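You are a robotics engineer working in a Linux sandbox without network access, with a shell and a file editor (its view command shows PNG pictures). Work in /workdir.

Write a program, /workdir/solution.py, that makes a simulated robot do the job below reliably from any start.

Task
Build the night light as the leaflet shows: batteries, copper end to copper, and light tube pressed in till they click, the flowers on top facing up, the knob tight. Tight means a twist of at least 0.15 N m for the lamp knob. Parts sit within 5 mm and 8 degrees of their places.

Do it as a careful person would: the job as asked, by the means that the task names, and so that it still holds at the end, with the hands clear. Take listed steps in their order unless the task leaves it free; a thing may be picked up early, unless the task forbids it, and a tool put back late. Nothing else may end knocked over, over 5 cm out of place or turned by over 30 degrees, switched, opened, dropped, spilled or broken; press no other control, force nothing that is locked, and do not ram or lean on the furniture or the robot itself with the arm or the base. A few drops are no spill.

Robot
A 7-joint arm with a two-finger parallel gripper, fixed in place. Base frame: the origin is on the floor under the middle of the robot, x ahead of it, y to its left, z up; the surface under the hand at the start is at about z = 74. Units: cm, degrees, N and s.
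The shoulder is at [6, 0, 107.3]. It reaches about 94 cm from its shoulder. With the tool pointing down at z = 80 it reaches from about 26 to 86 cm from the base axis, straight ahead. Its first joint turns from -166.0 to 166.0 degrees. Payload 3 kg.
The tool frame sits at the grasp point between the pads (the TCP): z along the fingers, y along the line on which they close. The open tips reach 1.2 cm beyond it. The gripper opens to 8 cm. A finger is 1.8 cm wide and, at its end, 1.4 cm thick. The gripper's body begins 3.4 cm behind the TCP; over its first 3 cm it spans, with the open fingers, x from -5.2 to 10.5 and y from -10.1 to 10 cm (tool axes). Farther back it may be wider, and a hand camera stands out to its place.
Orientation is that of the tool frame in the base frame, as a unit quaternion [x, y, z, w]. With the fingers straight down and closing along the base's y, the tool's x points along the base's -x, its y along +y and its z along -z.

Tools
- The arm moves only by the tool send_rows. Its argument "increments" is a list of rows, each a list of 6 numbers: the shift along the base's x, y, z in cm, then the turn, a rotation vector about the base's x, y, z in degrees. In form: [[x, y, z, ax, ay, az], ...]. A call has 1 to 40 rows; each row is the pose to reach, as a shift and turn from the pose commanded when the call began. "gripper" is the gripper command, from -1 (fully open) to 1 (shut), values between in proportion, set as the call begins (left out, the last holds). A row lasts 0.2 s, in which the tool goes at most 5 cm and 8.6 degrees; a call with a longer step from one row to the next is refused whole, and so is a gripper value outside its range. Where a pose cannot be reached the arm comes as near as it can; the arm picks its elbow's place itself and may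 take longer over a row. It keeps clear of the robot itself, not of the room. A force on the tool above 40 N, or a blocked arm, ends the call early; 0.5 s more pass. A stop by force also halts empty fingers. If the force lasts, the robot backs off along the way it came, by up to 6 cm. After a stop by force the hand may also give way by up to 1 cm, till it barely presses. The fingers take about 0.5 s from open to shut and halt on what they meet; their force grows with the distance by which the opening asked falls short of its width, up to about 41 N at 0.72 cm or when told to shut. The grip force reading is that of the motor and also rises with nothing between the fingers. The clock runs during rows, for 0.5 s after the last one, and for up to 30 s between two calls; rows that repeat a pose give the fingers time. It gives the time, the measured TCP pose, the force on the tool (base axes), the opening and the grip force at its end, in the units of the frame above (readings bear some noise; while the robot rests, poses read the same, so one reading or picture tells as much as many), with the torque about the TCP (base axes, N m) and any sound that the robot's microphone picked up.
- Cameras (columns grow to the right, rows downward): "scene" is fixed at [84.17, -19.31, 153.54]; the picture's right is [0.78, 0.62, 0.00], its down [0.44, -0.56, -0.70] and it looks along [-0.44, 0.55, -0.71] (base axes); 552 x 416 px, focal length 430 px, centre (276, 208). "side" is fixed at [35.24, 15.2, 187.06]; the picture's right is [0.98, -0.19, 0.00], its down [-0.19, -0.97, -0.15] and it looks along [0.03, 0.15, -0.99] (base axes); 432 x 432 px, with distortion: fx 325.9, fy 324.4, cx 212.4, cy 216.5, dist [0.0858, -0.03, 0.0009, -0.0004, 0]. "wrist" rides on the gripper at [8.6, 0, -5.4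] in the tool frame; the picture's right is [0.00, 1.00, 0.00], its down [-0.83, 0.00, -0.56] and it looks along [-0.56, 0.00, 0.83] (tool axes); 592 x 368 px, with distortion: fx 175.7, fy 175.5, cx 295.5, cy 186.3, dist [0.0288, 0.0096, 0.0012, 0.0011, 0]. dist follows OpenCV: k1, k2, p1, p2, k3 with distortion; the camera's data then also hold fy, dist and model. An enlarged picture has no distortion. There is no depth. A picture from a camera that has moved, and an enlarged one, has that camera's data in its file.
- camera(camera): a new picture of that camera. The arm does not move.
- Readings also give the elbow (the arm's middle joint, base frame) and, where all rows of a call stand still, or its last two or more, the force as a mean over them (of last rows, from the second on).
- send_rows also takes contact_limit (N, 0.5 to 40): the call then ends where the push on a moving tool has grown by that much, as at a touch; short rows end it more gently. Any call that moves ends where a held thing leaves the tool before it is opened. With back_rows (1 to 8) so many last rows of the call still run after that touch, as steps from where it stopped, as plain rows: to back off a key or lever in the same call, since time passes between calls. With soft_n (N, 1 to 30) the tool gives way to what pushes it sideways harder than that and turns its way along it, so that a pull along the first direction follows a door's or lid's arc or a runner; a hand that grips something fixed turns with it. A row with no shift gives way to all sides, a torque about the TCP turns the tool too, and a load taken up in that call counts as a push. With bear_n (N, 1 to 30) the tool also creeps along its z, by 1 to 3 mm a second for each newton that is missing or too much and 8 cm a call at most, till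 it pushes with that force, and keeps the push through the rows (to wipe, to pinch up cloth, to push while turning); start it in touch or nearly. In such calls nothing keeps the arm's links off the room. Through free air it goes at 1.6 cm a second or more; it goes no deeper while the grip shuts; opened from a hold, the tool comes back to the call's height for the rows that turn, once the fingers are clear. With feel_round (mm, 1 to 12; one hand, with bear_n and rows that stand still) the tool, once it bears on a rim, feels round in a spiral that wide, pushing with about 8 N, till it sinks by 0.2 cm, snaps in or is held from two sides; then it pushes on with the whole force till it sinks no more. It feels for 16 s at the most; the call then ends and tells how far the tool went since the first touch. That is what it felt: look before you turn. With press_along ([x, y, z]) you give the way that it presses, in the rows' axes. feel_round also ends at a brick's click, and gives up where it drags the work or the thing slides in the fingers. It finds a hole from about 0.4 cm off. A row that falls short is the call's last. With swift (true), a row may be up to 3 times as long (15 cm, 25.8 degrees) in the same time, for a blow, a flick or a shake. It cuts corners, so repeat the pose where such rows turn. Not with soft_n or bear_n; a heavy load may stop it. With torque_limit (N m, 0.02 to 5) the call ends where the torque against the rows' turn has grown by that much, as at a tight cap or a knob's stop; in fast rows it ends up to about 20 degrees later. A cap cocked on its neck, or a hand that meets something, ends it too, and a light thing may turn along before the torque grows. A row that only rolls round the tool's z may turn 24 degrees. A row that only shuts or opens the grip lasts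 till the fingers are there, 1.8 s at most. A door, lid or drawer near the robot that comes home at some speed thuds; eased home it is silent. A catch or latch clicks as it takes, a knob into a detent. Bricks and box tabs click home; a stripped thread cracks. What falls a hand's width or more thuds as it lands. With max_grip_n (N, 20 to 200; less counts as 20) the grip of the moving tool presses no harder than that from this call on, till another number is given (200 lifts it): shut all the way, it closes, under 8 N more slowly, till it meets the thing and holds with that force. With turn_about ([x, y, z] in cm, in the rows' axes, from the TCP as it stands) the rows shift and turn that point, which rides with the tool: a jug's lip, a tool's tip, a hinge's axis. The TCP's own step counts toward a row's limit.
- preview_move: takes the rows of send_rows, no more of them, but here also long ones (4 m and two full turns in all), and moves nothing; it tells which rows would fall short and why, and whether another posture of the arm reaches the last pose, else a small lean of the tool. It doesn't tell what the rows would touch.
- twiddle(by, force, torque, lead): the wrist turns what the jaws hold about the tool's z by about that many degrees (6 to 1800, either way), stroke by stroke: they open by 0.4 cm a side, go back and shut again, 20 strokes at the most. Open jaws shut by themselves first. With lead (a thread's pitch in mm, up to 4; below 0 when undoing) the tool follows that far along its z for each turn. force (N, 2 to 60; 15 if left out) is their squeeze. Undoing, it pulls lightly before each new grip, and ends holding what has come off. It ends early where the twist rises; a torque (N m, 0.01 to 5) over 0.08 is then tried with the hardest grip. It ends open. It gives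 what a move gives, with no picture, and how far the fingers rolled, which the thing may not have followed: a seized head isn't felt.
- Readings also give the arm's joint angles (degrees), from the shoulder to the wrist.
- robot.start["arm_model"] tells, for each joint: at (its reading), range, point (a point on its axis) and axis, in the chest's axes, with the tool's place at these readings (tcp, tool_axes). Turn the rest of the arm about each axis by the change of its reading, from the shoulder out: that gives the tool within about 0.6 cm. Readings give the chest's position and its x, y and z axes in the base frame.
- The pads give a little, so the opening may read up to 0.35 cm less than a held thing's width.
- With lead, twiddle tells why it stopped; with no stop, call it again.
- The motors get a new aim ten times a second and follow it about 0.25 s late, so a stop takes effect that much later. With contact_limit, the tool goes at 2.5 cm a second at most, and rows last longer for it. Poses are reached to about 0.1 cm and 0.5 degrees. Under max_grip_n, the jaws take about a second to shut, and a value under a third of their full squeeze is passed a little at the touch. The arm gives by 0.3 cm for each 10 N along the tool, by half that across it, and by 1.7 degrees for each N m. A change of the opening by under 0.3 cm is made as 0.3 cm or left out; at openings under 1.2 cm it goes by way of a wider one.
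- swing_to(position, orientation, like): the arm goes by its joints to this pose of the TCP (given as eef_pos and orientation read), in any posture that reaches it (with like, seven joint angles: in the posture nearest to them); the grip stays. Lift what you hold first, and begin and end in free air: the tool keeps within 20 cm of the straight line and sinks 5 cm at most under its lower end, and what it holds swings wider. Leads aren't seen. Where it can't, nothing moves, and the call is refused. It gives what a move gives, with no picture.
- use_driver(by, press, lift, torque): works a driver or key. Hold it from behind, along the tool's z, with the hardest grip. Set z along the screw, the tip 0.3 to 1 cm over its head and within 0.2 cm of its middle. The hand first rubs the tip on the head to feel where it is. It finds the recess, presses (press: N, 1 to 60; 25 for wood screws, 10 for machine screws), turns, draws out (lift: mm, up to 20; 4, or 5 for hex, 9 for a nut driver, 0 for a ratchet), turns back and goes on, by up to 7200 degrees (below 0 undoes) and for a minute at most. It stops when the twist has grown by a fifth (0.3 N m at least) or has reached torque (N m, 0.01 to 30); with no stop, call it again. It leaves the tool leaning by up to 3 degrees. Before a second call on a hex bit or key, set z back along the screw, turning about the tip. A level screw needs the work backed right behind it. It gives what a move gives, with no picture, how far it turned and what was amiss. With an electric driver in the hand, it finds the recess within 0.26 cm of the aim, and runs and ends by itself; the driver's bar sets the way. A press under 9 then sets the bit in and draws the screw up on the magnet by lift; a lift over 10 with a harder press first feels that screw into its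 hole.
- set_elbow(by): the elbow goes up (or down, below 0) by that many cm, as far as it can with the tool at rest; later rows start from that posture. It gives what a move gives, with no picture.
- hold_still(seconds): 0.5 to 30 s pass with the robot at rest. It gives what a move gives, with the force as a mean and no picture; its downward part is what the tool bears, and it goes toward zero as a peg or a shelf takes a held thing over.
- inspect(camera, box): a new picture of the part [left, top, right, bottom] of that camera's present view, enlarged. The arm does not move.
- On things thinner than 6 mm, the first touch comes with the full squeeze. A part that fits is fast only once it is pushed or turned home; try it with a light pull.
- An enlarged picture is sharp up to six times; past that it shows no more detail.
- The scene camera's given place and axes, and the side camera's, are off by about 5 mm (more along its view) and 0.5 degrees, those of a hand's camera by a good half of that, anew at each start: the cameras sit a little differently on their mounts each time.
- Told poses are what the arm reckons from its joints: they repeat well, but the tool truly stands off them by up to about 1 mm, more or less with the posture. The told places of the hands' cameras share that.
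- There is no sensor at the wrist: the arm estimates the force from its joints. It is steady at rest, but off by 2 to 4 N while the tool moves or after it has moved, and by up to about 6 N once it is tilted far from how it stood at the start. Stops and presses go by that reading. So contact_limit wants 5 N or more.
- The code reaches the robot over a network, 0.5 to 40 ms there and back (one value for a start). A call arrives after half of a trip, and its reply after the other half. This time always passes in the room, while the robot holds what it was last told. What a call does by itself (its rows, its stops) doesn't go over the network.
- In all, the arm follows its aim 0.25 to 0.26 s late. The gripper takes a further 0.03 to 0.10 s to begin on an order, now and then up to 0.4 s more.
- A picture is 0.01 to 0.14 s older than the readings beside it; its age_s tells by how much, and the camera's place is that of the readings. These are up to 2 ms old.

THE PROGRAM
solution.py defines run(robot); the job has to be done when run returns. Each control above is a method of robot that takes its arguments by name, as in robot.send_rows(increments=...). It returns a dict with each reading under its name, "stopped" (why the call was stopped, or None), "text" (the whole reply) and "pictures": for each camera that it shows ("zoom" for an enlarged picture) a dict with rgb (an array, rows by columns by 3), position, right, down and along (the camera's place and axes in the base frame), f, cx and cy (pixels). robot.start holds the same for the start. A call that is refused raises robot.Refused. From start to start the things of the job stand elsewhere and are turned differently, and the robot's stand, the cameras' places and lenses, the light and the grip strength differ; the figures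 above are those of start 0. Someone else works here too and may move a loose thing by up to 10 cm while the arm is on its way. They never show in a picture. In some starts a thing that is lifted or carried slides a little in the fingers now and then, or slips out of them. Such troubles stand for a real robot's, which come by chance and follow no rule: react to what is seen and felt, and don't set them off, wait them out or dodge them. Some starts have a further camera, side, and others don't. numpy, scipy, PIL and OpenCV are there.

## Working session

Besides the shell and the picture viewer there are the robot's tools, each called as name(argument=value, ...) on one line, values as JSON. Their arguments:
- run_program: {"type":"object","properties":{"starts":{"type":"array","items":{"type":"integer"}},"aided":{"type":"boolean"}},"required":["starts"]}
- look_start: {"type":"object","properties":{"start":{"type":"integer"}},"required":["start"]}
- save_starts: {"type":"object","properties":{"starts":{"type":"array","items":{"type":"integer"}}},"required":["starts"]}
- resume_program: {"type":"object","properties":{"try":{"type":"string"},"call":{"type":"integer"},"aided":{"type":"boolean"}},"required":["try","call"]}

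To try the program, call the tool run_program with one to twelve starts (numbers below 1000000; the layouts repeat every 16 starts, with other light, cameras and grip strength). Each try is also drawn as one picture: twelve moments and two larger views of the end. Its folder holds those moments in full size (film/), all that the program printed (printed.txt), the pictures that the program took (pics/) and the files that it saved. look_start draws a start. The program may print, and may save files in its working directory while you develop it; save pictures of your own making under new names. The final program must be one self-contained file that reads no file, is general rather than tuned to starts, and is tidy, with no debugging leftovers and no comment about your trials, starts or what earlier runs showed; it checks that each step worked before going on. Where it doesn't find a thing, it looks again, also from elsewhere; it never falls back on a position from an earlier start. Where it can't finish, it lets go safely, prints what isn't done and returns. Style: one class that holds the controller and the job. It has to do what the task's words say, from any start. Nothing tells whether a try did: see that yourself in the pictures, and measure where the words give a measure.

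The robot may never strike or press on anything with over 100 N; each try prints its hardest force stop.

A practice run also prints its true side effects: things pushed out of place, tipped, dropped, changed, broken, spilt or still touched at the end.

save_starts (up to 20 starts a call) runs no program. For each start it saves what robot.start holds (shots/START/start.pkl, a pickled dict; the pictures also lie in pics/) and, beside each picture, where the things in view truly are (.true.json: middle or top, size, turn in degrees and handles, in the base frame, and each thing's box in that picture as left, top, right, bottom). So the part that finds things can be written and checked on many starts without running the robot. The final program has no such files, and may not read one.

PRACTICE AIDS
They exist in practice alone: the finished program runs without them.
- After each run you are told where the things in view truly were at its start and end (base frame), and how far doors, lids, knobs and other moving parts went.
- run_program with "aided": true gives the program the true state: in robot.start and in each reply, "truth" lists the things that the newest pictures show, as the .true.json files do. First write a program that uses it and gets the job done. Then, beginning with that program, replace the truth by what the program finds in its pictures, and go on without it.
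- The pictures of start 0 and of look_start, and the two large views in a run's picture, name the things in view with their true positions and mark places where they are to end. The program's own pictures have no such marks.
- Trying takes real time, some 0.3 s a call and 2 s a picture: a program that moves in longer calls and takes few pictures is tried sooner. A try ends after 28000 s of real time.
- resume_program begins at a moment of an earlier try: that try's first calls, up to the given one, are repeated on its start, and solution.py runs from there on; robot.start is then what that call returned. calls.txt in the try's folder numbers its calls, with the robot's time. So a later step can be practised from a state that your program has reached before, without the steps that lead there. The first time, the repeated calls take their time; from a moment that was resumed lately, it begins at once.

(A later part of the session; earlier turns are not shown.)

```bash
cd /workdir; cat src/g_job.py
```

```text
# ---------------------------------------------------------------- the job

class NightLight:
    """The controller and the job. A step that goes wrong raises RuntimeError and is begun again."""

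    def __init__(self, robot):
        self.robot, self.reading, self.arm = robot, robot.start, arm_of(robot.start)
        self.fix, self.gain, self.bias, self.lens = np.eye(4), np.ones(3), np.zeros(3), None
        self.lamp = self.leaflet = None
        self.loose, self.last_seen = {}, {}     # parts that wait: their poses, and where they last were
        self.built = []                         # poses of the parts in the lamp, in the foot's frame
        self.holders = {}                       # points of the stands and slots that parts came in
        self.held = self.in_hand = None         # the step whose part is held, and its pose in the tool frame
        self.clicked = False

    # ------------------------------------------------------------ moving

    @property
    def tool(self):
        return pose(Rotation.from_quat(self.reading["orientation"]).as_matrix(), self.reading["eef_pos"] + self.bias)

    @property
    def joints(self):
        return np.array(self.reading["joint angles"])

    def call(self, control, **arguments):
        """Works a control and notes a click or a lost part. Returns why the call was stopped, if it was."""
        self.reading = getattr(self.robot, control)(**arguments)
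        stopped = self.reading["stopped"] or ""
        self.clicked |= any(sound in str(self.reading.get("heard", "")) for sound in ("snap", "click"))
        if self.held and ("left the tool" in stopped or self.reading["width"] < 0.4 * self.held.kind.width - 0.03):
            self.last_seen[self.held.name], self.held = self.tool @ self.in_hand, None
            raise RuntimeError("it slipped out of the fingers")
        return stopped

    def move(self, goal, stride=4.0, touch=None):
        """Goes straight to goal. With touch (N) it stops at a contact, and tells whether it met none."""
        shift = goal[:3, 3] - self.tool[:3, 3]
        spin = np.degrees(cv2.Rodrigues(goal[:3, :3] @ self.tool[:3, :3].T)[0][:, 0])
        count = min(40, int(max(norm(shift) / stride, norm(spin) / 7)) + 1)
        rows = np.outer(np.arange(1, count + 1) / count, np.r_[shift, spin]).tolist()
        stopped = self.call("send_rows", increments=rows, **({"contact_limit": touch} if touch else {}))
        if stopped and not touch:
            raise RuntimeError(f"the arm was stopped ({stopped})")
        return not stopped

    def settle(self, goal):
        """Goes to goal and takes out what the arm falls short."""
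        for _ in range(2):
            self.move(goal, 2.0)
            distance, degrees = apart(self.tool, goal)
            if distance < 0.1 and degrees < 0.6:
                return
        if distance > 0.25 or degrees > 1.5:
            raise RuntimeError("the hand does not get where it should")

    def open(self, width):
        self.held = None
        self.call("send_rows", increments=[[0] * 6], gripper=float(np.clip(1 - width / 4, -1, 1)))

    def shut(self, force):
        self.call("send_rows", increments=[[0] * 6], gripper=1.0, max_grip_n=force)

    def swing(self, joints, splits=3):
        """Goes to a posture by the joints, in legs that stay near a straight line."""
        path = np.array([arm_at(self.arm, q)[0][:3, 3] for q in np.linspace(self.joints, joints, 9)])
        bent = (np.linalg.norm(path - np.linspace(path[0], path[-1], 9), axis=1).max() > 12
                or path[:, 2].min() < path[[0, -1], 2].min() - 3)
        if not (bent and splits):
            goal = arm_at(self.arm, joints)[0]
            try:
                stopped = self.call("swing_to", position=goal[:3, 3].tolist(), like=joints.tolist(),
                                    orientation=Rotation.from_matrix(goal[:3, :3]).as_quat().tolist())
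            except self.robot.Refused:
                stopped = None if splits else "it finds no way"
            if stopped:
                raise RuntimeError(f"the arm was stopped ({stopped})")
            if stopped is not None:
                return
        self.swing((self.joints + joints) / 2, splits - 1)
        self.swing(joints, splits - 1)

    def obstacles(self, but=None):
        """Points on all that is known to stand on the table."""
        clouds = [np.zeros((0, 3)), *self.holders.values()]
        clouds += [carry(T, STEP[name].kind.shape.skin) for name, T in self.loose.items() if name != but]
        if self.lamp is not None:
            clouds.append(carry(self.lamp, FOOT.skin))
            clouds += [carry(self.lamp @ T, part.kind.shape.skin) for part, T in zip(STEPS, self.built)]
        if self.leaflet is not None:
            clouds.append(carry(self.leaflet, lattice(np.linspace(-22.5, 22.5, 36), np.linspace(0, 33.5, 27), (0.7,))))
        return np.vstack(clouds)

    def room(self, points, joints):
        """The least room round the arm, the hand and what it holds, in this posture."""
        tool, boxes = arm_at(self.arm, joints)[0], hand_boxes(self.reading["width"])
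        gaps = [box_gap(points, tool, boxes), arm_gap(points, self.arm, joints), lowest(tool, boxes) - MAT - 2]
        if self.held:
            T, shape = tool @ self.in_hand, self.held.kind.shape
            gaps += [part_gap(points, T, shape), carry(T, shape.skin)[:, 2].min() - MAT - 2]
        return min(gaps)

    def is_clear(self, points, start, end, widening):
        """Whether the way by the joints has 3 cm of room, or near its ends about as much as they have."""
        length = apart(arm_at(self.arm, start)[0], arm_at(self.arm, end)[0])[0] + np.abs(end - start).max() / 4
        first, last = self.room(points, start), self.room(points, end)
        for s in np.linspace(0, 1, int(length / 2.5) + 3)[1:-1]:
            needed = min(3, 0.7 * first + widening * length * s, 0.7 * last + widening * length * (1 - s))
            if self.room(points, start + s * (end - start)) < needed - 0.05:
                return False
        return True

    def travel(self, goal):
        """Goes to goal by the joints, rising first and coming down last as far as is needed."""
        joints, points = joints_for(self.arm, goal), self.obstacles()
        if joints is None:
            raise RuntimeError("a pose is out of reach")
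        ends = []
        for q in (self.joints, joints):
            T = arm_at(self.arm, q)[0]
            inward = unit((self.arm.points[0] - T[:3, 3]) * (1, 1, 0))
            lifts = [(up + back, joints_for(self.arm, shifted(T, up * Z + back * inward), q))
                     for up, back in ((6, 0), (12, 0), (6, 5), (12, 8), (18, 4), (18, 16), (24, 24)) if T[2, 3] + up < 122]
            ends.append([(0, q)] + [(cost + 5, via) for cost, via in lifts
                                    if via is not None and self.is_clear(points, q, via, 0)])
        for (rise, first), (sink, last) in sorted(product(*ends), key=lambda pair: pair[0][0] + pair[1][0]):
            if self.is_clear(points, first, last, 0.25):
                for q in [first] * (rise > 0) + [last] + [joints] * (sink > 0):
                    self.swing(q)
                return
        raise RuntimeError("there is no clear way for the arm")

    def go(self, goal):
        """Goes to goal in a straight line if it is near, else by the joints."""
        distance, degrees = apart(self.tool, goal)
        if distance < 7 and degrees < 22:
            self.move(goal, 2.0)
        else:
            self.travel(goal)

    # ------------------------------------------------------------ looking

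    def look(self, place=None, half=None):
        """A view from the hand's camera, whole or enlarged to half (cm) round a place."""
        if place is None:
            picture = self.robot.camera(camera="wrist")["pictures"]["wrist"]
            self.lens = make_view(picture, self.fix, self.gain)
        else:
            self.lens.pose = self.tool @ MOUNT @ self.fix
            reach = self.lens.size / 2 * np.clip(2 * half * pixels_per_cm(self.lens, place) / self.lens.size[1], 1 / 6, 0.9)
            middle = np.clip(project(self.lens, place), reach, self.lens.size - reach)
            picture = self.robot.inspect(camera="wrist", box=[*(middle - reach), *(middle + reach)])["pictures"]["zoom"]
        view = make_view(picture, self.fix, self.gain)
        tool = view.told @ inv(MOUNT)
        self.bias = tool[:3, 3] - self.reading["eef_pos"]
        view.screens.append((tool, hand_boxes(self.reading["width"])[:10]))
        if self.leaflet is not None:
            view.screens.append((self.leaflet, [LEAFLET + [(-1.5, 1, 0), (1.5, 2, 0)]]))
        return view

    def station(self, bearing, radius=50, yaw=0):
        """A pose high over the table's edge from which the hand's camera overlooks that bearing."""
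        return pose(pointing_down(bearing + yaw), self.arm.points[0] * (1, 1, 0) + turn(Z, bearing) @ (radius, 0, 108))

    def bearing(self, T):
        return heading(T[:3, 3] - self.arm.points[0])

    def viewpoints(self, place, distance):
        """Poses from which the hand's camera has a free view of the place, from different sides."""
        points, bearing = self.obstacles(), heading(place - self.arm.points[0])
        for yaw in (0, 45, -45, 90, -90, 135, -135):
            R = pointing_down(bearing + yaw)
            for far in (distance, distance + 8, distance + 16):
                goal = pose(R, place - R @ carry(MOUNT, far * Z))
                joints = joints_for(self.arm, goal)
                if joints is not None and self.room(points, joints) > 3 and not hidden(points, goal, place + Z):
                    yield goal
                    break

    def calibrate(self):
        """Measures the colour cast of the hand's camera, and its true place against the open pads."""
        self.open(8)
        bearing = self.bearing(self.tool)
        for yaw in (0, 30, -30, 60):
            self.travel(self.station(bearing, yaw=yaw))
            self.fix, self.gain = np.eye(4), colour_gain(self.robot.camera(camera="wrist")["pictures"]["wrist"])
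            self.look()
            self.fix, sure = camera_fix(self.look(carry(self.tool, 0.2 * Z), 4.1))
            if sure > 0.7:
                return
        raise RuntimeError("the hand's camera does not show the pads clearly")

    def candidates(self, view, kind, middle, half):
        """Spots in the view that may be a part of this kind, leaving out what shows of the known parts."""
        known = [(T, STEP[name].kind.shape) for name, T in self.loose.items()]
        if self.lamp is not None:
            known += [(self.lamp, FOOT), *((self.lamp @ T, part.kind.shape) for part, T in zip(STEPS, self.built))]
        eye, levels = view.pose[:3, 3], {}
        for _, level in kind.ways:
            levels.setdefault(round(level / 4), level)
        return [spot for level in levels.values()
                for spot in spots(view, np.r_[middle[:2], level], half, kind.colours, kind.radius)
                if all(part_gap(spot + np.outer(np.arange(0, 20, 0.1), unit(eye - spot)), T, shape) > 0.08 for T, shape in known)]

    def spot(self, wide, kind, middle, half=45):
        """The pose of a part of this kind that shows in the wide view, or None."""
        found = [(None, SURE + 0.1)]
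        for rough in self.candidates(wide, kind, middle, half):
            view = self.look(rough, 2.5 + 0.6 * max(2 * kind.shape.radius, 1.6 * (kind.shape.high - kind.shape.low)))
            found += [recognise(view, kind, spot) for spot in spots(view, rough, 3 * kind.radius + 3, kind.colours, kind.radius)
                      if norm(spot - rough) < 1 + kind.radius]
            if max(sure for _, sure in found) > PLAIN:
                break
        return max(found, key=lambda f: f[1])[0]

    def remember(self, name, T):
        """Notes a part's pose; one that stands nearly upright is upright."""
        kind = STEP[name].kind
        if kind.two_faced and kind.shape is not DISC and T[2, 2] < 0:
            T = T @ pose(turn(X, 180))
        if angle(T[:3, 2], Z) < kind.tilt / 2:
            T = pose(turn_onto(T[:3, 2], Z) @ T[:3, :3], T[:3, 3])
        self.loose[name] = self.last_seen[name] = T
        if name in ("tube", "washer"):
            self.holders.setdefault(name, circle(1.6 if name == "tube" else 0.6, 0, 12) + (*T[:2, 3], 76.2 if name == "tube" else 75.0))

    def spot_parts(self, names, middle, half=45):
        wide = self.look()
        for name in names:
            T = self.spot(wide, STEP[name].kind, middle, half)
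            if T is not None:
                self.remember(name, T)

    def find_lamp(self, bearing):
        kind = lamp_kind(len(self.built))
        for offset in (0, 30, -30, 60, -60, 15, -15, 100, -100):
            self.travel(self.station(bearing + offset))
            before, self.lamp = self.lamp, None
            T = self.spot(self.look(), kind, carry(self.tool, (-15, 0, 0)))
            self.lamp = before if T is None else T
            if T is not None:
                return
        raise RuntimeError("the lamp's foot is not to be seen")

    def find_discs(self):
        """Looks for the rack from the present station, then measures it from in front."""
        rack, cover = find_rack(self.look(), self.lamp[:3, 3] - self.arm.points[0])
        if cover < 0.35:
            return
        for goal in self.viewpoints(rack[:3, 3], 38):
            self.travel(goal)
            view = self.look(rack[:3, 3] - 2 * rack[:3, 2], 19)
            rough = find_rack(view, -rack[:3, 2])[0]
            starts = [nudged(T, [x, 0, z, 0, 0, 0]) for T in (rack, rough) if T is not None for x in (-1, 1) for z in (-1, 0, 1)]
            T, sure = best_fit([view], rack_edges, starts, [1.5, 0.1, 1.5, 0.1, 6, 0.01], 1.0)
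            if sure > 0.4:
                for name, disc in zip(DISCS, rack_discs(T)):
                    self.remember(name, disc)
                    self.holders[name] = carry(disc, lattice(np.linspace(-5, 5, 15), (-4.4,), (-1, 0, 1)))
                return

    def survey(self):
        """Finds the foot, the leaflet and the parts."""
        self.calibrate()
        self.find_lamp(self.bearing(self.tool))
        bearing = self.bearing(self.lamp)
        for offset in (0, 12, -12):
            self.travel(self.station(bearing + offset))
            board, sure = find_leaflet(self.look(), self.lamp[:3, 3] - self.arm.points[0] * (1, 1, 0))
            if sure > 0.7:
                self.leaflet = shifted(board, self.arm.points[0] * (1, 1, 0))
                break
        for offset in (-28, 28, 0, -50, 50):
            if DISCS[0] not in self.loose:
                self.travel(self.station(bearing + offset))
                self.find_discs()
        for offset in (-28, 28, 0, -50, 50):
            missing = [part.name for part in STEPS if part.name not in [*self.loose, *DISCS]]
            if missing:
                self.travel(self.station(bearing + offset))
< truncated lines 283-323 >
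...self.held.kind.shape is not DISC:
            view.screens.append((self.tool @ self.in_hand, [bounds(self.held.kind.shape)]))
        upright = pose(turn(Z, heading(self.lamp[:3, 0])), [*self.lamp[:2, 3], TABLE])
        T, sure = best_fit([view], edges_of(kind.shape, segments=kind.segments), [upright],
                           [0.4, 0.4, 0.1, kind.tilt, kind.tilt, kind.spin], 0.5)
        if sure * colour_match(view, kind, T) < SURE:
            return None
        self.lamp = T
        return view

    def measure_held(self):
        """Measures how the part sits in the fingers. Returns how far that is from what was thought."""
        kind, before, tool = self.held.kind, self.in_hand, self.tool
        shape = kind.shape
        if shape is DISC:
            ends = [rim_tangent(before[:3, 3], side) for side in (-1, 1)]
            found = [rim_overshoot(self.look(carry(tool, end), 2.0), tool, end, out) for end, out in ends]
            if None in found:
                raise RuntimeError("it has slid too far in the fingers")
            self.in_hand = shifted(before, np.linalg.lstsq([out for _, out in ends], found, rcond=1e-3)[0])
        else:
            middle, size = carry(before, (shape.low + shape.high) / 2 * Z), max(shape.radius, (shape.high - shape.low) / 2)
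            view = self.look(carry(tool, middle), size + 1.3)
            tool, edges, spread = view.told @ inv(MOUNT), edges_of(shape, before), [0.3, 0.1, 0.3, 1.5, 6, 2]
            T, sure = best_fit([view], edges, [tool], spread, 0.3)
            if sure < 0.7:
                starts = [nudged(tool, [x, 0, z, 0, np.radians(a), 0]) for x, z, a in lattice((-0.4, 0.4), (0, 0.7), (-16, -5, 5, 16))]
                T, sure = max((T, sure), best_fit([view], edges, starts, spread, 0.5), key=lambda f: f[1])
            if sure > 0.35:
                self.in_hand = inv(tool) @ T @ before
        return max(norm(carry(self.in_hand, h * Z) - carry(before, h * Z)) for h in (shape.low, shape.high))

    # ------------------------------------------------------------ planning

    def entry(self, part):
        """How far above its place the part first comes level with the top of the lamp."""
        under = part.kind.shape.radius if part.sort == "battery" else -part.kind.shape.low
        return (5.5 if len(self.built) < 4 else 16.75) + under - part.height

    def plan_placing(self, part, in_hand, near=None):
        """The part's pose in the lamp and how far above that the hand has to let go, or None.

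        Of the poses that are the same to the part it takes an easy one for the arm, or one near the tool pose near.
        """
        points, boxes, bearing = self.obstacles(part.name), hand_boxes(part.kind.width + 1.1), self.bearing(self.lamp)
        clips = [side for side in (-1, 1) if not (self.built and self.built[0][0, 3] * side > 0)]
        options = []
        for seat in seats(part, self.lamp, clips):
            tool = seat @ inv(in_hand)
            if tool[2, 2] > (-0.8 if part.sort == "battery" else 0.3):
                continue
            if near is not None:
                cost = apart(tool, near)[1] / 10 + norm((tool - near)[:2, 3]) / 3
            elif part.sort == "battery":
                cost = angle(tool[:3, 2], -Z) / 5
            elif tool[2, 2] < -0.6:
                cost = angle(tool[:3, 2] - 0.3 * tool[:3, 0], turn(Z, bearing) @ (0.3, 0, -1)) / 15
            else:
                cost = angle(tool[:3, 2], turn(Z, bearing + 55)[:, 0]) / 25
            options.append((cost, seat, tool))
        entry, best = self.entry(part), None
        highest = entry - 0.6 if part.rest == 0 and len(self.built) > 3 else part.rest
        for cost, seat, tool in sorted(options, key=lambda option: option[0]):
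            if best and cost > best[0]:
                break
            above = joints_for(self.arm, shifted(tool, (entry + 5) * Z))
            if above is None:
                continue
            release = None
            for rise in np.arange(entry + 1, part.rest, -0.15).tolist() + [part.rest]:
                T = shifted(tool, rise * Z)
                if box_gap(points, T, boxes[:8]) < 0.1 or box_gap(points, T, boxes[8:]) < 0.6 or lowest(T, boxes[8:]) < MAT + 0.5:
                    break
                release = rise
            if release is None or release > highest + 1e-6:
                continue
            joints = joints_for(self.arm, shifted(tool, release * Z), above)
            if joints is None or arm_gap(points, self.arm, joints) < 1.5:
                continue
            cost += max(strain(self.arm, joints), strain(self.arm, above)) + (release - part.rest) / 10
            if best is None or cost < best[0]:
                best = (cost, seat, release)
        return best and best[1:]

    def plan_grasp(self, part, near=None):
        """A pose and an opening for the hand that take the part, clear of all else, so that it can be placed."""
        kind, T = part.kind, self.loose[part.name]
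        points, skin = self.obstacles(part.name), carry(T, kind.shape.skin)
        ground = TABLE if skin[:, 2].min() < MAT - 0.35 else MAT
        own = skin[np.hypot(*kind.shape.skin[:, :2].T) > kind.width / 2 + 0.2] if part.sort == "cover" else skin[:0]
        options = []
        for (tool, askew), spare in product(grasps(kind, T), (1.8, 0.8)):
            boxes = hand_boxes(max(1.3, kind.width + spare))
            short = max(0, ground + 0.12 - lowest(tool, boxes[:8])) / -tool[2, 2]
            while short < 0.6 and box_gap(own, backed(tool, short), boxes) < 0.1:
                short += 0.1
            tool = backed(tool, short)
            if short > kind.depth + 0.2 or lowest(tool, boxes[8:]) < MAT + 0.6 or box_gap(skin, tool, boxes[8:]) < 0.4:
                continue
            room = min(box_gap(points, backed(tool, by), boxes) for by in (0, 1.5, 4, 9))
            if room > 0.15:
                cost = 3 * short + askew / 15 + 2 * max(0, 1.5 - room) + 0.8 * (spare < 1)
                cost += 3 * hidden(points, backed(tool, 4), carry(T, kind.grip * Z)) * (kind.shape is not DISC)
                cost += angle(-tool[:3, 0], T[:3, 3] * (1, 1, 0)) / 400 if near is None else min(0.8, apart(tool, near)[1] / 25)
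                options.append((cost, tool, max(1.3, kind.width + spare)))
        best = None
        for cost, tool, opening in sorted(options, key=lambda option: option[0]):
            if best and cost > best[0]:
                break
            above = joints_for(self.arm, backed(tool, 9))
            joints = None if above is None else joints_for(self.arm, tool, above)
            if joints is None or min(arm_gap(points, self.arm, q) for q in (above, joints)) < 1.5:
                continue
            cost += max(strain(self.arm, joints), strain(self.arm, above))
            if (best is None or cost < best[0]) and self.plan_placing(part, inv(tool) @ T):
                best = (cost, tool, opening)
        if best is None:
            raise RuntimeError("there is no way to take it")
        return best[1:]

    # ------------------------------------------------------------ the steps

    def close_in(self, part):
        """Brings the open hand before the part, which has to lie still in two views. Returns the grasp."""
        name, near = part.name, None
        for _ in range(8):
            if name not in self.loose:
                self.search(name)
            grasp, opening = self.plan_grasp(part, near)
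            self.open(opening)
            if part.kind.shape is DISC:
                self.go(shifted(backed(grasp, 5), 9 * self.loose[name][:3, 2]))
            else:
                self.go(backed(grasp, 9))
            near = grasp
            if not self.remeasure(name, True):
                continue
            grasp, narrower = self.plan_grasp(part, near)
            distance, degrees = apart(grasp, near)
            if distance > 2.5 or degrees > 20:
                continue
            if narrower != opening:
                self.open(narrower)
            before = self.loose[name]
            if part.kind.shape is DISC:
                self.move(backed(grasp, 5))
            self.settle(backed(grasp, 3.5))
            if self.remeasure(name, False) and apart(self.loose[name], before)[0] < 0.5:
                return shifted(grasp, carry(self.loose[name], part.kind.grip * Z) - carry(before, part.kind.grip * Z))
            self.move(backed(grasp, 9))
        raise RuntimeError("it does not lie still where the hand can take it")

    def fetch(self, part):
        """Takes the part and lifts it clear."""
        grasp = self.close_in(part)
        self.move(backed(grasp, 2.2))
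        self.move(grasp, 0.4, touch=6)
        if apart(self.tool, grasp)[0] > part.kind.depth + 0.25:
            del self.loose[part.name]
            raise RuntimeError("something is in the way of the fingers")
        T = self.loose.pop(part.name)
        self.shut(200 if part.sort != "washer" else 25)
        if not 0.4 * part.kind.width - 0.03 < self.reading["width"] > part.kind.width - 0.45 or self.reading["width"] > part.kind.width + 0.3:
            raise RuntimeError("the fingers did not close on it as they should")
        T = inv(self.tool) @ T
        middle = carry(T, part.kind.grip * Z)
        axis = np.sign(T[1, 2]) * Y if abs(T[1, 2]) > 0.7 else unit(T[:3, 2] * (1, 0, 1))
        R = turn_onto(T[:3, 2], axis) @ T[:3, :3]
        self.held, self.in_hand = part, pose(R, middle * (1, 0, 1) - R @ (part.kind.grip * Z))
        self.move(shifted(self.tool, 3 * Z), 0.7)
        self.move(shifted(self.tool, 3 * Z))

    def bring(self, part):
        """Carries the part over its place and measures the lamp from there."""
        for _ in range(3):
            plan = self.plan_placing(part, self.in_hand)
            if plan is None:
                raise RuntimeError("it cannot be placed as it is held")
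            tool = shifted(plan[0] @ inv(self.in_hand), (self.entry(part) + 5) * Z)
            aside = shifted(tool, -7 * unit(tool[:3, 0] * (1, 1, 0))) if part.sort == "cover" else tool
            self.travel(aside)
            if self.measure_lamp():
                return tool
            self.find_lamp(self.bearing(self.lamp))
        raise RuntimeError("the lamp does not show clearly")

    def lower(self, part, near):
        """Lowers the part into or onto its place, feeling for a rim in the way. Returns its pose there."""
        entry = self.entry(part)
        for aside in np.vstack([np.zeros((2, 3)), circle(0.3, 0, 6)]):
            for _ in range(4):
                plan = self.plan_placing(part, self.in_hand, near)
                if plan is None:
                    raise RuntimeError("it cannot be placed as it is held")
                near = shifted(plan[0] @ inv(self.in_hand), aside)
                hover = shifted(near, (entry + 1.2) * Z)
                if norm((hover - self.tool)[:2, 3]) > 1.5 or apart(hover, self.tool)[1] > 8:
                    self.go(shifted(hover, 3 * Z))
                self.move(hover, 2.0)
                if self.measure_held() < 0.35:
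                    break
            seat, release = plan
            near = shifted(seat @ inv(self.in_hand), aside)
            self.settle(shifted(near, (min(entry, release + 2) + 0.5 if part.sort == "battery" else entry + 0.5) * Z))
            self.move(shifted(near, release * Z), 0.3, touch=6)
            left = (self.tool - near)[2, 3]
            if left < release + 0.35 or (len(self.built) > 3 and left < entry - 1.2):
                return seat
            self.move(shifted(self.tool, (entry + 1.2 - left) * Z), 1.0)
        raise RuntimeError("it does not go into its place")

    def press(self, depth):
        """Presses down till a click is heard, by depth at most, and eases off again."""
        self.clicked, start, rest = False, self.tool, self.reading["force"][2]
        steps = 0
        while not self.clicked and steps * 0.25 < depth and self.reading["force"][2] - rest < 28:
            self.call("send_rows", increments=[[0, 0, -0.125, 0, 0, 0], [0, 0, -0.25, 0, 0, 0]])
            steps += 1
        self.call("send_rows", increments=[[0, 0, 0.25 * steps - (start - self.tool)[2, 3], 0, 0, 0]])
        if not self.clicked:
            raise RuntimeError("it did not click")

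    def press_battery(self, seat):
        """Presses the battery that lies in the clip's mouth home with the shut fingertips."""
        self.open(5.7)
        along = unit(self.tool[:3, 1] * (1, 1, 0))
        self.move(shifted(self.tool, 2.5 * Z))
        self.shut(200)
        self.settle(frame(along, -Z, seat[:3, 3] + 2.9 * Z))
        self.press(2.6)

    def screw_knob(self, seat):
        """Turns the knob down its thread and tightens it."""
        self.held = None
        for _ in range(6):
            stopped = self.call("twiddle", by=900, force=15, torque=KNOB_TORQUE, lead=1.5)
            if "torque" in stopped:
                return
        raise RuntimeError("it does not get tight")

    def check(self, part, seat):
        """Looks whether the part sits in its place."""
        view = self.look(seat[:3, 3] - 5 * Z * (part.sort == "tube"), 7.0 if part.sort == "tube" else part.kind.shape.radius + 2.5)
        T, sure = measure([view], part.kind, [seat], 0.25)
        return sure > 0.3 and apart(T, seat)[0] < 0.4

    def do(self, part):
        """One step of the leaflet."""
        self.fetch(part)
        seat = self.lower(part, self.bring(part))
        self.last_seen[part.name] = seat
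        if part.sort == "battery":
            self.press_battery(seat)
        elif part.sort == "tube":
            self.press(2.0)
        elif part.sort == "knob":
            self.screw_knob(seat)
        self.open(part.kind.width + 1.1)
        if self.tool[2, 2] > -0.6:
            self.move(backed(self.tool, 3.5), 0.7)
        self.move(shifted(self.tool, (max(0, self.entry(part) + part.height + TABLE - self.tool[2, 3]) + 5) * Z))
        if not self.check(part, seat):
            raise RuntimeError("it does not sit in its place")
        self.built.append(inv(self.lamp) @ seat)

    def recover(self):
        """Gets the hand free after a step went wrong."""
        if not self.held:
            self.open(min(8, self.reading["width"] + 1.2))
        self.move(shifted(self.tool, max(0, min(8, 100 - self.tool[2, 3])) * Z), 1.0, touch=15)

    def build(self):
        self.survey()
        for part in STEPS[len(self.built):]:
            for attempt in range(4):
                try:
                    self.do(part)
                    break
                except RuntimeError as trouble:
                    print(f"{part.name}: {trouble}")
                    self.recover()
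            else:
                print("Not done:", ", ".join(later.name for later in STEPS[len(self.built):]))
                return
        print("The night light is built.")


def run(robot):
    NightLight(robot).build()
```

```bash
cd /workdir; sed -n 278,328p src/g_job.py; cat dev.py; cat ed.py lg.sh; cat fits.py off.py
```

```text
                self.find_discs()
        for offset in (-28, 28, 0, -50, 50):
            missing = [part.name for part in STEPS if part.name not in [*self.loose, *DISCS]]
            if missing:
                self.travel(self.station(bearing + offset))
                self.spot_parts(missing, carry(self.tool, (-12, 0, 0)), 34)

    def search(self, name):
        """Looks for a part round where it last was, then from all the stations."""
        if name in self.last_seen:
            place = np.r_[self.last_seen[name][:2, 3], MAT]
            for goal in islice(self.viewpoints(place, 34), 3):
                self.travel(goal)
                self.spot_parts([name], place, 22)
                if name in self.loose:
                    return
        for offset, radius, yaw in product((-28, 28, 0, -55, 55), (50, 66), (0, 80)):
            goal = self.station(self.bearing(self.lamp) + offset, radius, yaw)
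            if joints_for(self.arm, goal) is not None:
                self.travel(goal)
                self.spot_parts([name], carry(self.tool, (-12, 0, 0)))
                if name in self.loose:
                    return
        raise RuntimeError("it is not to be seen")

    def remeasure(self, name, afresh):
        """Measures a loose part from where the hand is; afresh, it may also lie another way or a little aside."""
        kind, T = STEP[name].kind, self.loose.pop(name)
        shape = kind.shape
        middle, size = carry(T, (shape.low + shape.high) / 2 * Z), max(shape.radius, (shape.high - shape.low) / 2)
        view = self.look(middle, size + (2.5 if afresh else 1.2))
        found = [measure([view], kind, [T], 0.6 if afresh else 0.25)]
        if afresh and shape is DISC:
            found.append(measure([view], kind, [nudged(T, [x, 0, z, 0, 0, 0]) for x in (-1, 0, 1) for z in (-1, 1)], 0.8))
        elif afresh:
            found += [recognise(view, kind, spot) for spot in self.candidates(view, kind, middle, 4 + 2 * size)[:2]]
        T, sure = max(found, key=lambda f: f[1])
        if sure > SURE:
            self.remember(name, T)
        return sure > SURE

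    def measure_lamp(self):
        """Measures the lamp from where the hand is. Returns the view, or None if the lamp isn't where it was."""
        kind = lamp_kind(len(self.built))
        view = self.look(carry(self.lamp, (kind.anchor[2] + kind.shape.high) / 2 * Z), 7.0)
        if self.held and self.held.kind.shape is not DISC:
            view.screens.append((self.tool @ self.in_hand, [bounds(self.held.kind.shape)]))
        upright = pose(turn(Z, heading(self.lamp[:3, 0])), [*self.lamp[:2, 3], TABLE])
        T, sure = best_fit([view], edges_of(kind.shape, segments=kind.segments), [upright],
                           [0.4, 0.4, 0.1, kind.tilt, kind.tilt, kind.spin], 0.5)
        if sure * colour_match(view, kind, T) < SURE:
"""Development wrapper: logs calls, saves fits as overlays, snapshots the state for resuming."""
import sys, os, pickle, time, traceback, shutil, copy
sys.path.insert(0,'/workdir')
import numpy as np, cv2
import job
from job import *
np.set_printoptions(precision=2,suppress=True,linewidth=170)
LOG=None
def log(*a):
    print(*a,file=LOG,flush=True)
def draw(view,pts,col=(0,255,0),im=None):
    im=(view.rgb*255).astype('u1').copy() if im is None else im
    for u in project(view,pts):
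        if np.all(np.abs(u)<5000): cv2.circle(im,(int(u[0]*16),int(u[1]*16)),10,col,-1,cv2.LINE_AA,4)
    return im
def brief(a):
    o={}
    for k,v in a.items():
        if k=='increments': o['n']=len(v); o['to']=np.round(v[-1],2).tolist()
        elif k in('orientation',): pass
        elif isinstance(v,(list,tuple,np.ndarray)): o[k]=np.round(v,0 if k in('like','box') else 1).tolist()
        else: o[k]=round(v,2) if isinstance(v,float) else v
    return ' '.join(f'{k}={v}' for k,v in o.items())
class Proxy:
    def __init__(s,robot,first=0):
        s.r=robot; s.n=first; s.start=robot.start; s.Refused=robot.Refused; s.replies=[]; s.truth=[]; s.cpu=time.process_time()
    def __getattr__(s,name):
        def f(**a):
            cpu=time.process_time()-s.cpu
            try: r=getattr(s.r,name)(**a)
            except s.Refused as e:
                log(f'   -- {name} {brief(a)} REFUSED {e}'); s.replies.append((name,a,str(e))); s.cpu=time.process_time(); raise
            s.n+=1; s.replies.append((name,a,r))
            if r.get('truth'): s.truth=r['truth']
            if name in('camera','inspect'): log(f'{s.n:4d} t={r.get("time")} cpu={cpu:.1f} {name} {brief(a)}')
            else:
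                extra=' '.join(l for l in r['text'].split('\n') if l.startswith(('heard','fingers rolled','strokes')) or 'reach' in l)
                log(f'{s.n:4d} t={r["time"]} cpu={cpu:.1f} {name} {brief(a)} -> p={r["eef_pos"]} F={r["force"]} w={r["width"]} {(r["stopped"] or "")[:90]} {extra[:150]}')
            s.cpu=time.process_time()
            return r
        return f
FITS=[0,0]
def patch(proxy,pics=True):
    orig=job.best_fit
    def best_fit(views,edges,starts,spread,reach):
        T,score=orig(views,edges,starts,spread,reach)
        FITS[1]=FITS[1]+1 if FITS[0]==proxy.n else 0; FITS[0]=proxy.n
        who=sys._getframe(1).f_code.co_name
        log(f'       fit{FITS[1]} {who} score {score:.2f} at {T[:3,3]} axis {T[:3,2]}')
        if pics:
            im=draw(views[0],carry(T,edges(T,views[0])[0]))
            cv2.putText(im,f'{proxy.n}.{FITS[1]} {who} {score:.2f}',(4,16),0,.55,(255,0,255),2)
            cv2.imwrite(f'fits/{proxy.n:04d}_{FITS[1]}.jpg',im[...,::-1],[1,88])
        return T,score
    job.best_fit=best_fit
    om=job.measure
    def measure(*a,**k):
        T,sure=om(*a,**k); log(f'       measure sure {sure:.2f}'); return T,sure
    job.measure=measure
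NAMES={'battery':'lamp battery','cover':'battery cover','tube':'light tube','disc':'mirror disc','flower disc':'flower disc','knob':'lamp knob'}
def versus(proxy,sort,T):
    if sort=='foot': name,p='lamp foot',T[:3,3]
    else:
        sh=KINDS[sort].shape; name=NAMES.get(sort,sort); p=carry(T,(sh.low+sh.high)/2*Z)
    c=[t for t in proxy.truth if name in t['name']]
    if not c: return ''
    t=min(c,key=lambda t:norm(np.array(t['centre'])-p))
    return f" | ERR {p-t['centre']} truth yaw {t['yaw']} tilt {t['tilt']}"
class Dev(NightLight):
    stop_after=None
    def snapshot(s,tag):
        d={k:v for k,v in s.__dict__.items() if k not in('robot',)}
        d['reading']={k:v for k,v in s.reading.items() if k!='pictures'}
        d['held']=s.held and s.held.name
        pickle.dump(d,open(f'state/{s.robot.n}.pkl','wb')); log(f'=== {tag} (state {s.robot.n})')
    def remember(s,name,T):
        super().remember(name,T); T=s.loose[name]
        log(f'     remember {name} {T[:3,3]} axis {T[:3,2]}'+versus(s.robot,STEP[name].sort,T))
    def measure_lamp(s,*a,**k):
        v=super().measure_lamp(*a,**k); log(f'     lamp {"ok" if v else "NOT"} {s.lamp[:3,3]} yaw {heading(s.lamp[:3,0]):.1f} tilt {angle(s.lamp[:3,2],Z):.2f}'+versus(s.robot,'foot',s.lamp)); return v
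    def measure_held(s,*a,**k):
        d=super().measure_held(*a,**k); T=s.tool@s.in_hand
        log(f'     held {s.held.name} moved {d:.2f} in_hand {s.in_hand[:3,3]} axis {s.in_hand[:3,2]}'+versus(s.robot,s.held.sort,T)); return d
    def do(s,part,*a,**k):
        s.snapshot('do '+part.name)
        if s.stop_after is not None and len(s.built)>=s.stop_after: raise KeyboardInterrupt
        try: return super().do(part,*a,**k)
        except RuntimeError as e: log('!!!',part.name,e); raise
    def survey(s):
        if not getattr(s,'resumed',False): super().survey()
def main(robot,resume=None,stop_after=None,script=None):
    global LOG
    LOG=open('log.txt','w'); os.makedirs('fits',exist_ok=True); os.makedirs('state',exist_ok=True)
    shutil.copy(job.__file__,'job_used.py')
    proxy=Proxy(robot,resume[1] if resume else 0); patch(proxy)
    if resume:
        s=Dev.__new__(Dev); fresh=dict(robot.start); 
        if 'arm_model' not in fresh:
            z=pickle.load(open('/workdir/shots/0/start.pkl','rb')); proxy.start={**z,**fresh}
        s.__init__(proxy)
        s.__dict__.update(pickle.load(open(f'/workdir/runs/{resume[0]}/state/{resume[1]}.pkl','rb')))
        s.held=s.held and STEP[s.held]; s.resumed=True
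    else: s=Dev(proxy)
    s.stop_after=stop_after
    try: script(s) if script else s.build()
    except KeyboardInterrupt: print('stopped as asked')
    except Exception:
        tb=traceback.format_exc(); log(tb); print(tb[-900:])
    finally:
        pickle.dump((dict(proxy.start),proxy.replies),open('replies.pkl','wb')); print('calls',proxy.n,'time',s.reading['time'])
def rep(f,a,b,n=1):
    p='/workdir/src/'+f; s=open(p).read(); assert s.count(a)>=1,(f,a[:60]); assert n!=1 or s.count(a)==1,('many',a[:60]); open(p,'w').write(s.replace(a,b))
def fn(f,name,new):
    """replace the function or method of that name"""
    import re
    p='/workdir/src/'+f; s=open(p).read(); m=re.search(r'^( *)def '+name+r'\(',s,re.M); ind=m.group(1)
    e=re.compile(r'^ {0,%d}\S'%len(ind),re.M).search(s,s.index('\n',m.start()))
    end=e.start() if e else len(s); tail=len(s[:end])-len(s[:end].rstrip('\n'))
    open(p,'w').write(s[:m.start()]+new.strip('\n')+'\n'*tail+s[end:] if new.strip() else s[:m.start()]+s[end:])
# lg.sh RUN from to : compact log of calls from..to
awk -v a=$2 -v b=$3 '/^ *[0-9]+ t=/{n=$1} n>=a&&n<=b' runs/$1/log.txt | grep -v "measure sure" | sed -e 's/ cpu=[0-9.]*//; s/t=None //; s/camera=wrist//; s/send_rows/rows/; s/position=//; s/, /,/g; s/  */ /g; s/\.0\([],]\)/\1/g; s/; the commanded.*//; s/box=.*//' | cut -c1-${4:-170}
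"""python3 fits.py RUN a b c-d ... : overlays (or raw pictures) of these calls -> a.png"""
import sys,glob,cv2,show
run=sys.argv[1] if '/' in sys.argv[1] else 'runs/'+sys.argv[1]
ims=[]
def R():
    import off; return off.replies(run.split('/')[-1])
for a in sys.argv[2:]:
    if '.' in a:
        n,k=a.split('.'); fs=[f'{run}/fits/{int(n):04d}_{k}.jpg']
    elif a.startswith('r'): fs=[int(a[1:])]
    else:
        lo,hi=(a.split('-')*2)[:2] if '-' in a else (a,a); fs=[]
        for n in range(int(lo),int(hi)+1):
            fs+=sorted(glob.glob(f'{run}/fits/{n:04d}_*.jpg')) or ([n] if n in R() and R()[n][2].get('pictures') else [])
    for f in fs:
        if isinstance(f,int): im=list(R()[f][2]['pictures'].values())[0]['rgb'].copy(); cv2.putText(im,str(f),(4,16),0,.55,(255,0,255),2)
        else: im=cv2.imread(f)[...,::-1].copy()
        ims.append(im)
n=len(ims); show.tile(ims,1 if n==1 else 2 if n<=4 else 3 if n<=12 else 4,'a.png',1 if n<=4 else .75 if n<=12 else .56); print(n)
"""offline helpers"""
import sys,pickle,glob
sys.path.insert(0,'/workdir')
from job import *
import job,show
from dev import draw
np.set_printoptions(precision=2,suppress=True,linewidth=170)
def state(run,n=None):
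    if n is None: n=max(int(f.split('/')[-1][:-4]) for f in glob.glob(f'/workdir/runs/{run}/state/*.pkl'))
    s=NightLight.__new__(NightLight); z=pickle.load(open('/workdir/shots/0/start.pkl','rb'))
    s.__init__(SimpleNamespace(start=z))
    s.__dict__.update(pickle.load(open(f'/workdir/runs/{run}/state/{n}.pkl','rb'))); s.held=s.held and STEP[s.held]; return s
_R={}
def replies(run):
    if run not in _R:
        st,R=pickle.load(open(f'/workdir/runs/{run}/replies.pkl','rb')); R=[r for r in R if not isinstance(r[2],str)]
        first=int([l for l in open(f'/workdir/runs/{run}/log.txt') if ' t=' in l[:8]][0].split()[0])
        _R[run]={first+i:r for i,r in enumerate(R)}
    return _R[run]
def reading(run,n):
    R=replies(run)
    while 'eef_pos' not in R[n][2]: n-=1
    return R[n][2]
def view(run,n,s):
    P=list(replies(run)[n][2]['pictures'].values())[0]; v=make_view(P,s.fix,s.gain)
    v.screens.append((v.told@inv(MOUNT),hand_boxes(reading(run,n)['width'])[:10])); return v
```

```bash
cd /workdir; ls runs; ls runs/021_start5 runs/021_start5/film; cat solution.py; ls start0 start0/pics
```

```text
002_start0
003_start2
004_start0
005_start0
006_start0
006_start3
006_start5
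006_start7
007_start0
008_start17
008_start18
008_start20
008_start22
008_start24
008_start25
008_start26
008_start27
008_start28
008_start29
008_start30
008_start31
009_start0
010_start0
011_start0
012_start0
013_start0
014_start0
015_start0
016_start0
017_start0
018_start0
019_start0
020_start0
020_start1
020_start2
021_start0
021_start2
021_start3
021_start4
021_start5
021_start6
022_start5
runs/021_start5:
calls.txt
film
film.png
fits
job_used.py
log.txt
pics
printed.txt
replies.pkl
solution.py
state

runs/021_start5/film:
00_0s.png
01_36s.png
02_58s.png
03_94s.png
04_118s.png
05_181s.png
06_227s.png
07_319s.png
08_407s.png
09_563s.png
10_661s.png
11_857s.png
import sys
sys.path.insert(0,'/workdir')
import dev,pickle
from job import *
def script(s):
    part=STEPS[len(s.built)]
    s.fetch(part); near=s.bring(part); entry=s.entry(part)
    seat,release=s.plan_placing(part,s.in_hand,near); print('release',release,'lamp',s.lamp[:3,3])
    def F(): return np.array(s.reading['force'])
    for mode in ('plain','dither','soft'):
        for off in ((0,0,0),(0.2,0,0),(0,-0.2,0),(-.25,.2,0)):
            s.move(shifted(seat@inv(s.in_hand),(entry+1.2)*Z),1.0); s.measure_held()
            near=shifted(seat@inv(s.in_hand),np.array(off)); s.settle(shifted(near,(entry+.35)*Z)); F0=F(); tr=[]
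            def note(): tr.append(f'{(s.tool-near)[2,3]-entry:.2f} {np.round(F()-F0).astype(int)} w{s.reading["width"]}')
            if mode=='plain': s.move(shifted(near,(entry-1.5)*Z),0.2,touch=12); note()
            elif mode=='soft':
                s.call('send_rows',increments=[[0,0,-.2*k,0,0,0] for k in range(1,10)],contact_limit=12,soft_n=2); note(); tr.append(str(np.round((s.tool-near)[:2,3],2))+str(round(apart(s.tool,near)[1],1)))
            else:
                for k in range(4):
                    rows=np.c_[np.vstack([circle(.15,0,6),[0,0,0]])[:,:2],-np.linspace(.05,.35,7),np.zeros((7,3))]
                    s.call('send_rows',increments=rows.tolist()); note()
                    if F()[2]-F0[2]>8: break
            if (s.tool-near)[2,3]<entry-.8: s.move(shifted(s.tool,-2*Z),.3,touch=8); note()
            print(mode,off,' | '.join(tr))
            s.move(shifted(s.tool,(entry+1.2-(s.tool-near)[2,3])*Z),.5)
def run(robot):
    import os
    n={'022':174,'023':388}[os.getcwd().split('/')[-1][:3]]
    dev.main(robot,('021_start5',n),script=script)
start0:
pics

start0/pics:
000_scene.json
000_scene.png
000_side.json
000_side.png
000_wrist.json
000_wrist.png
```

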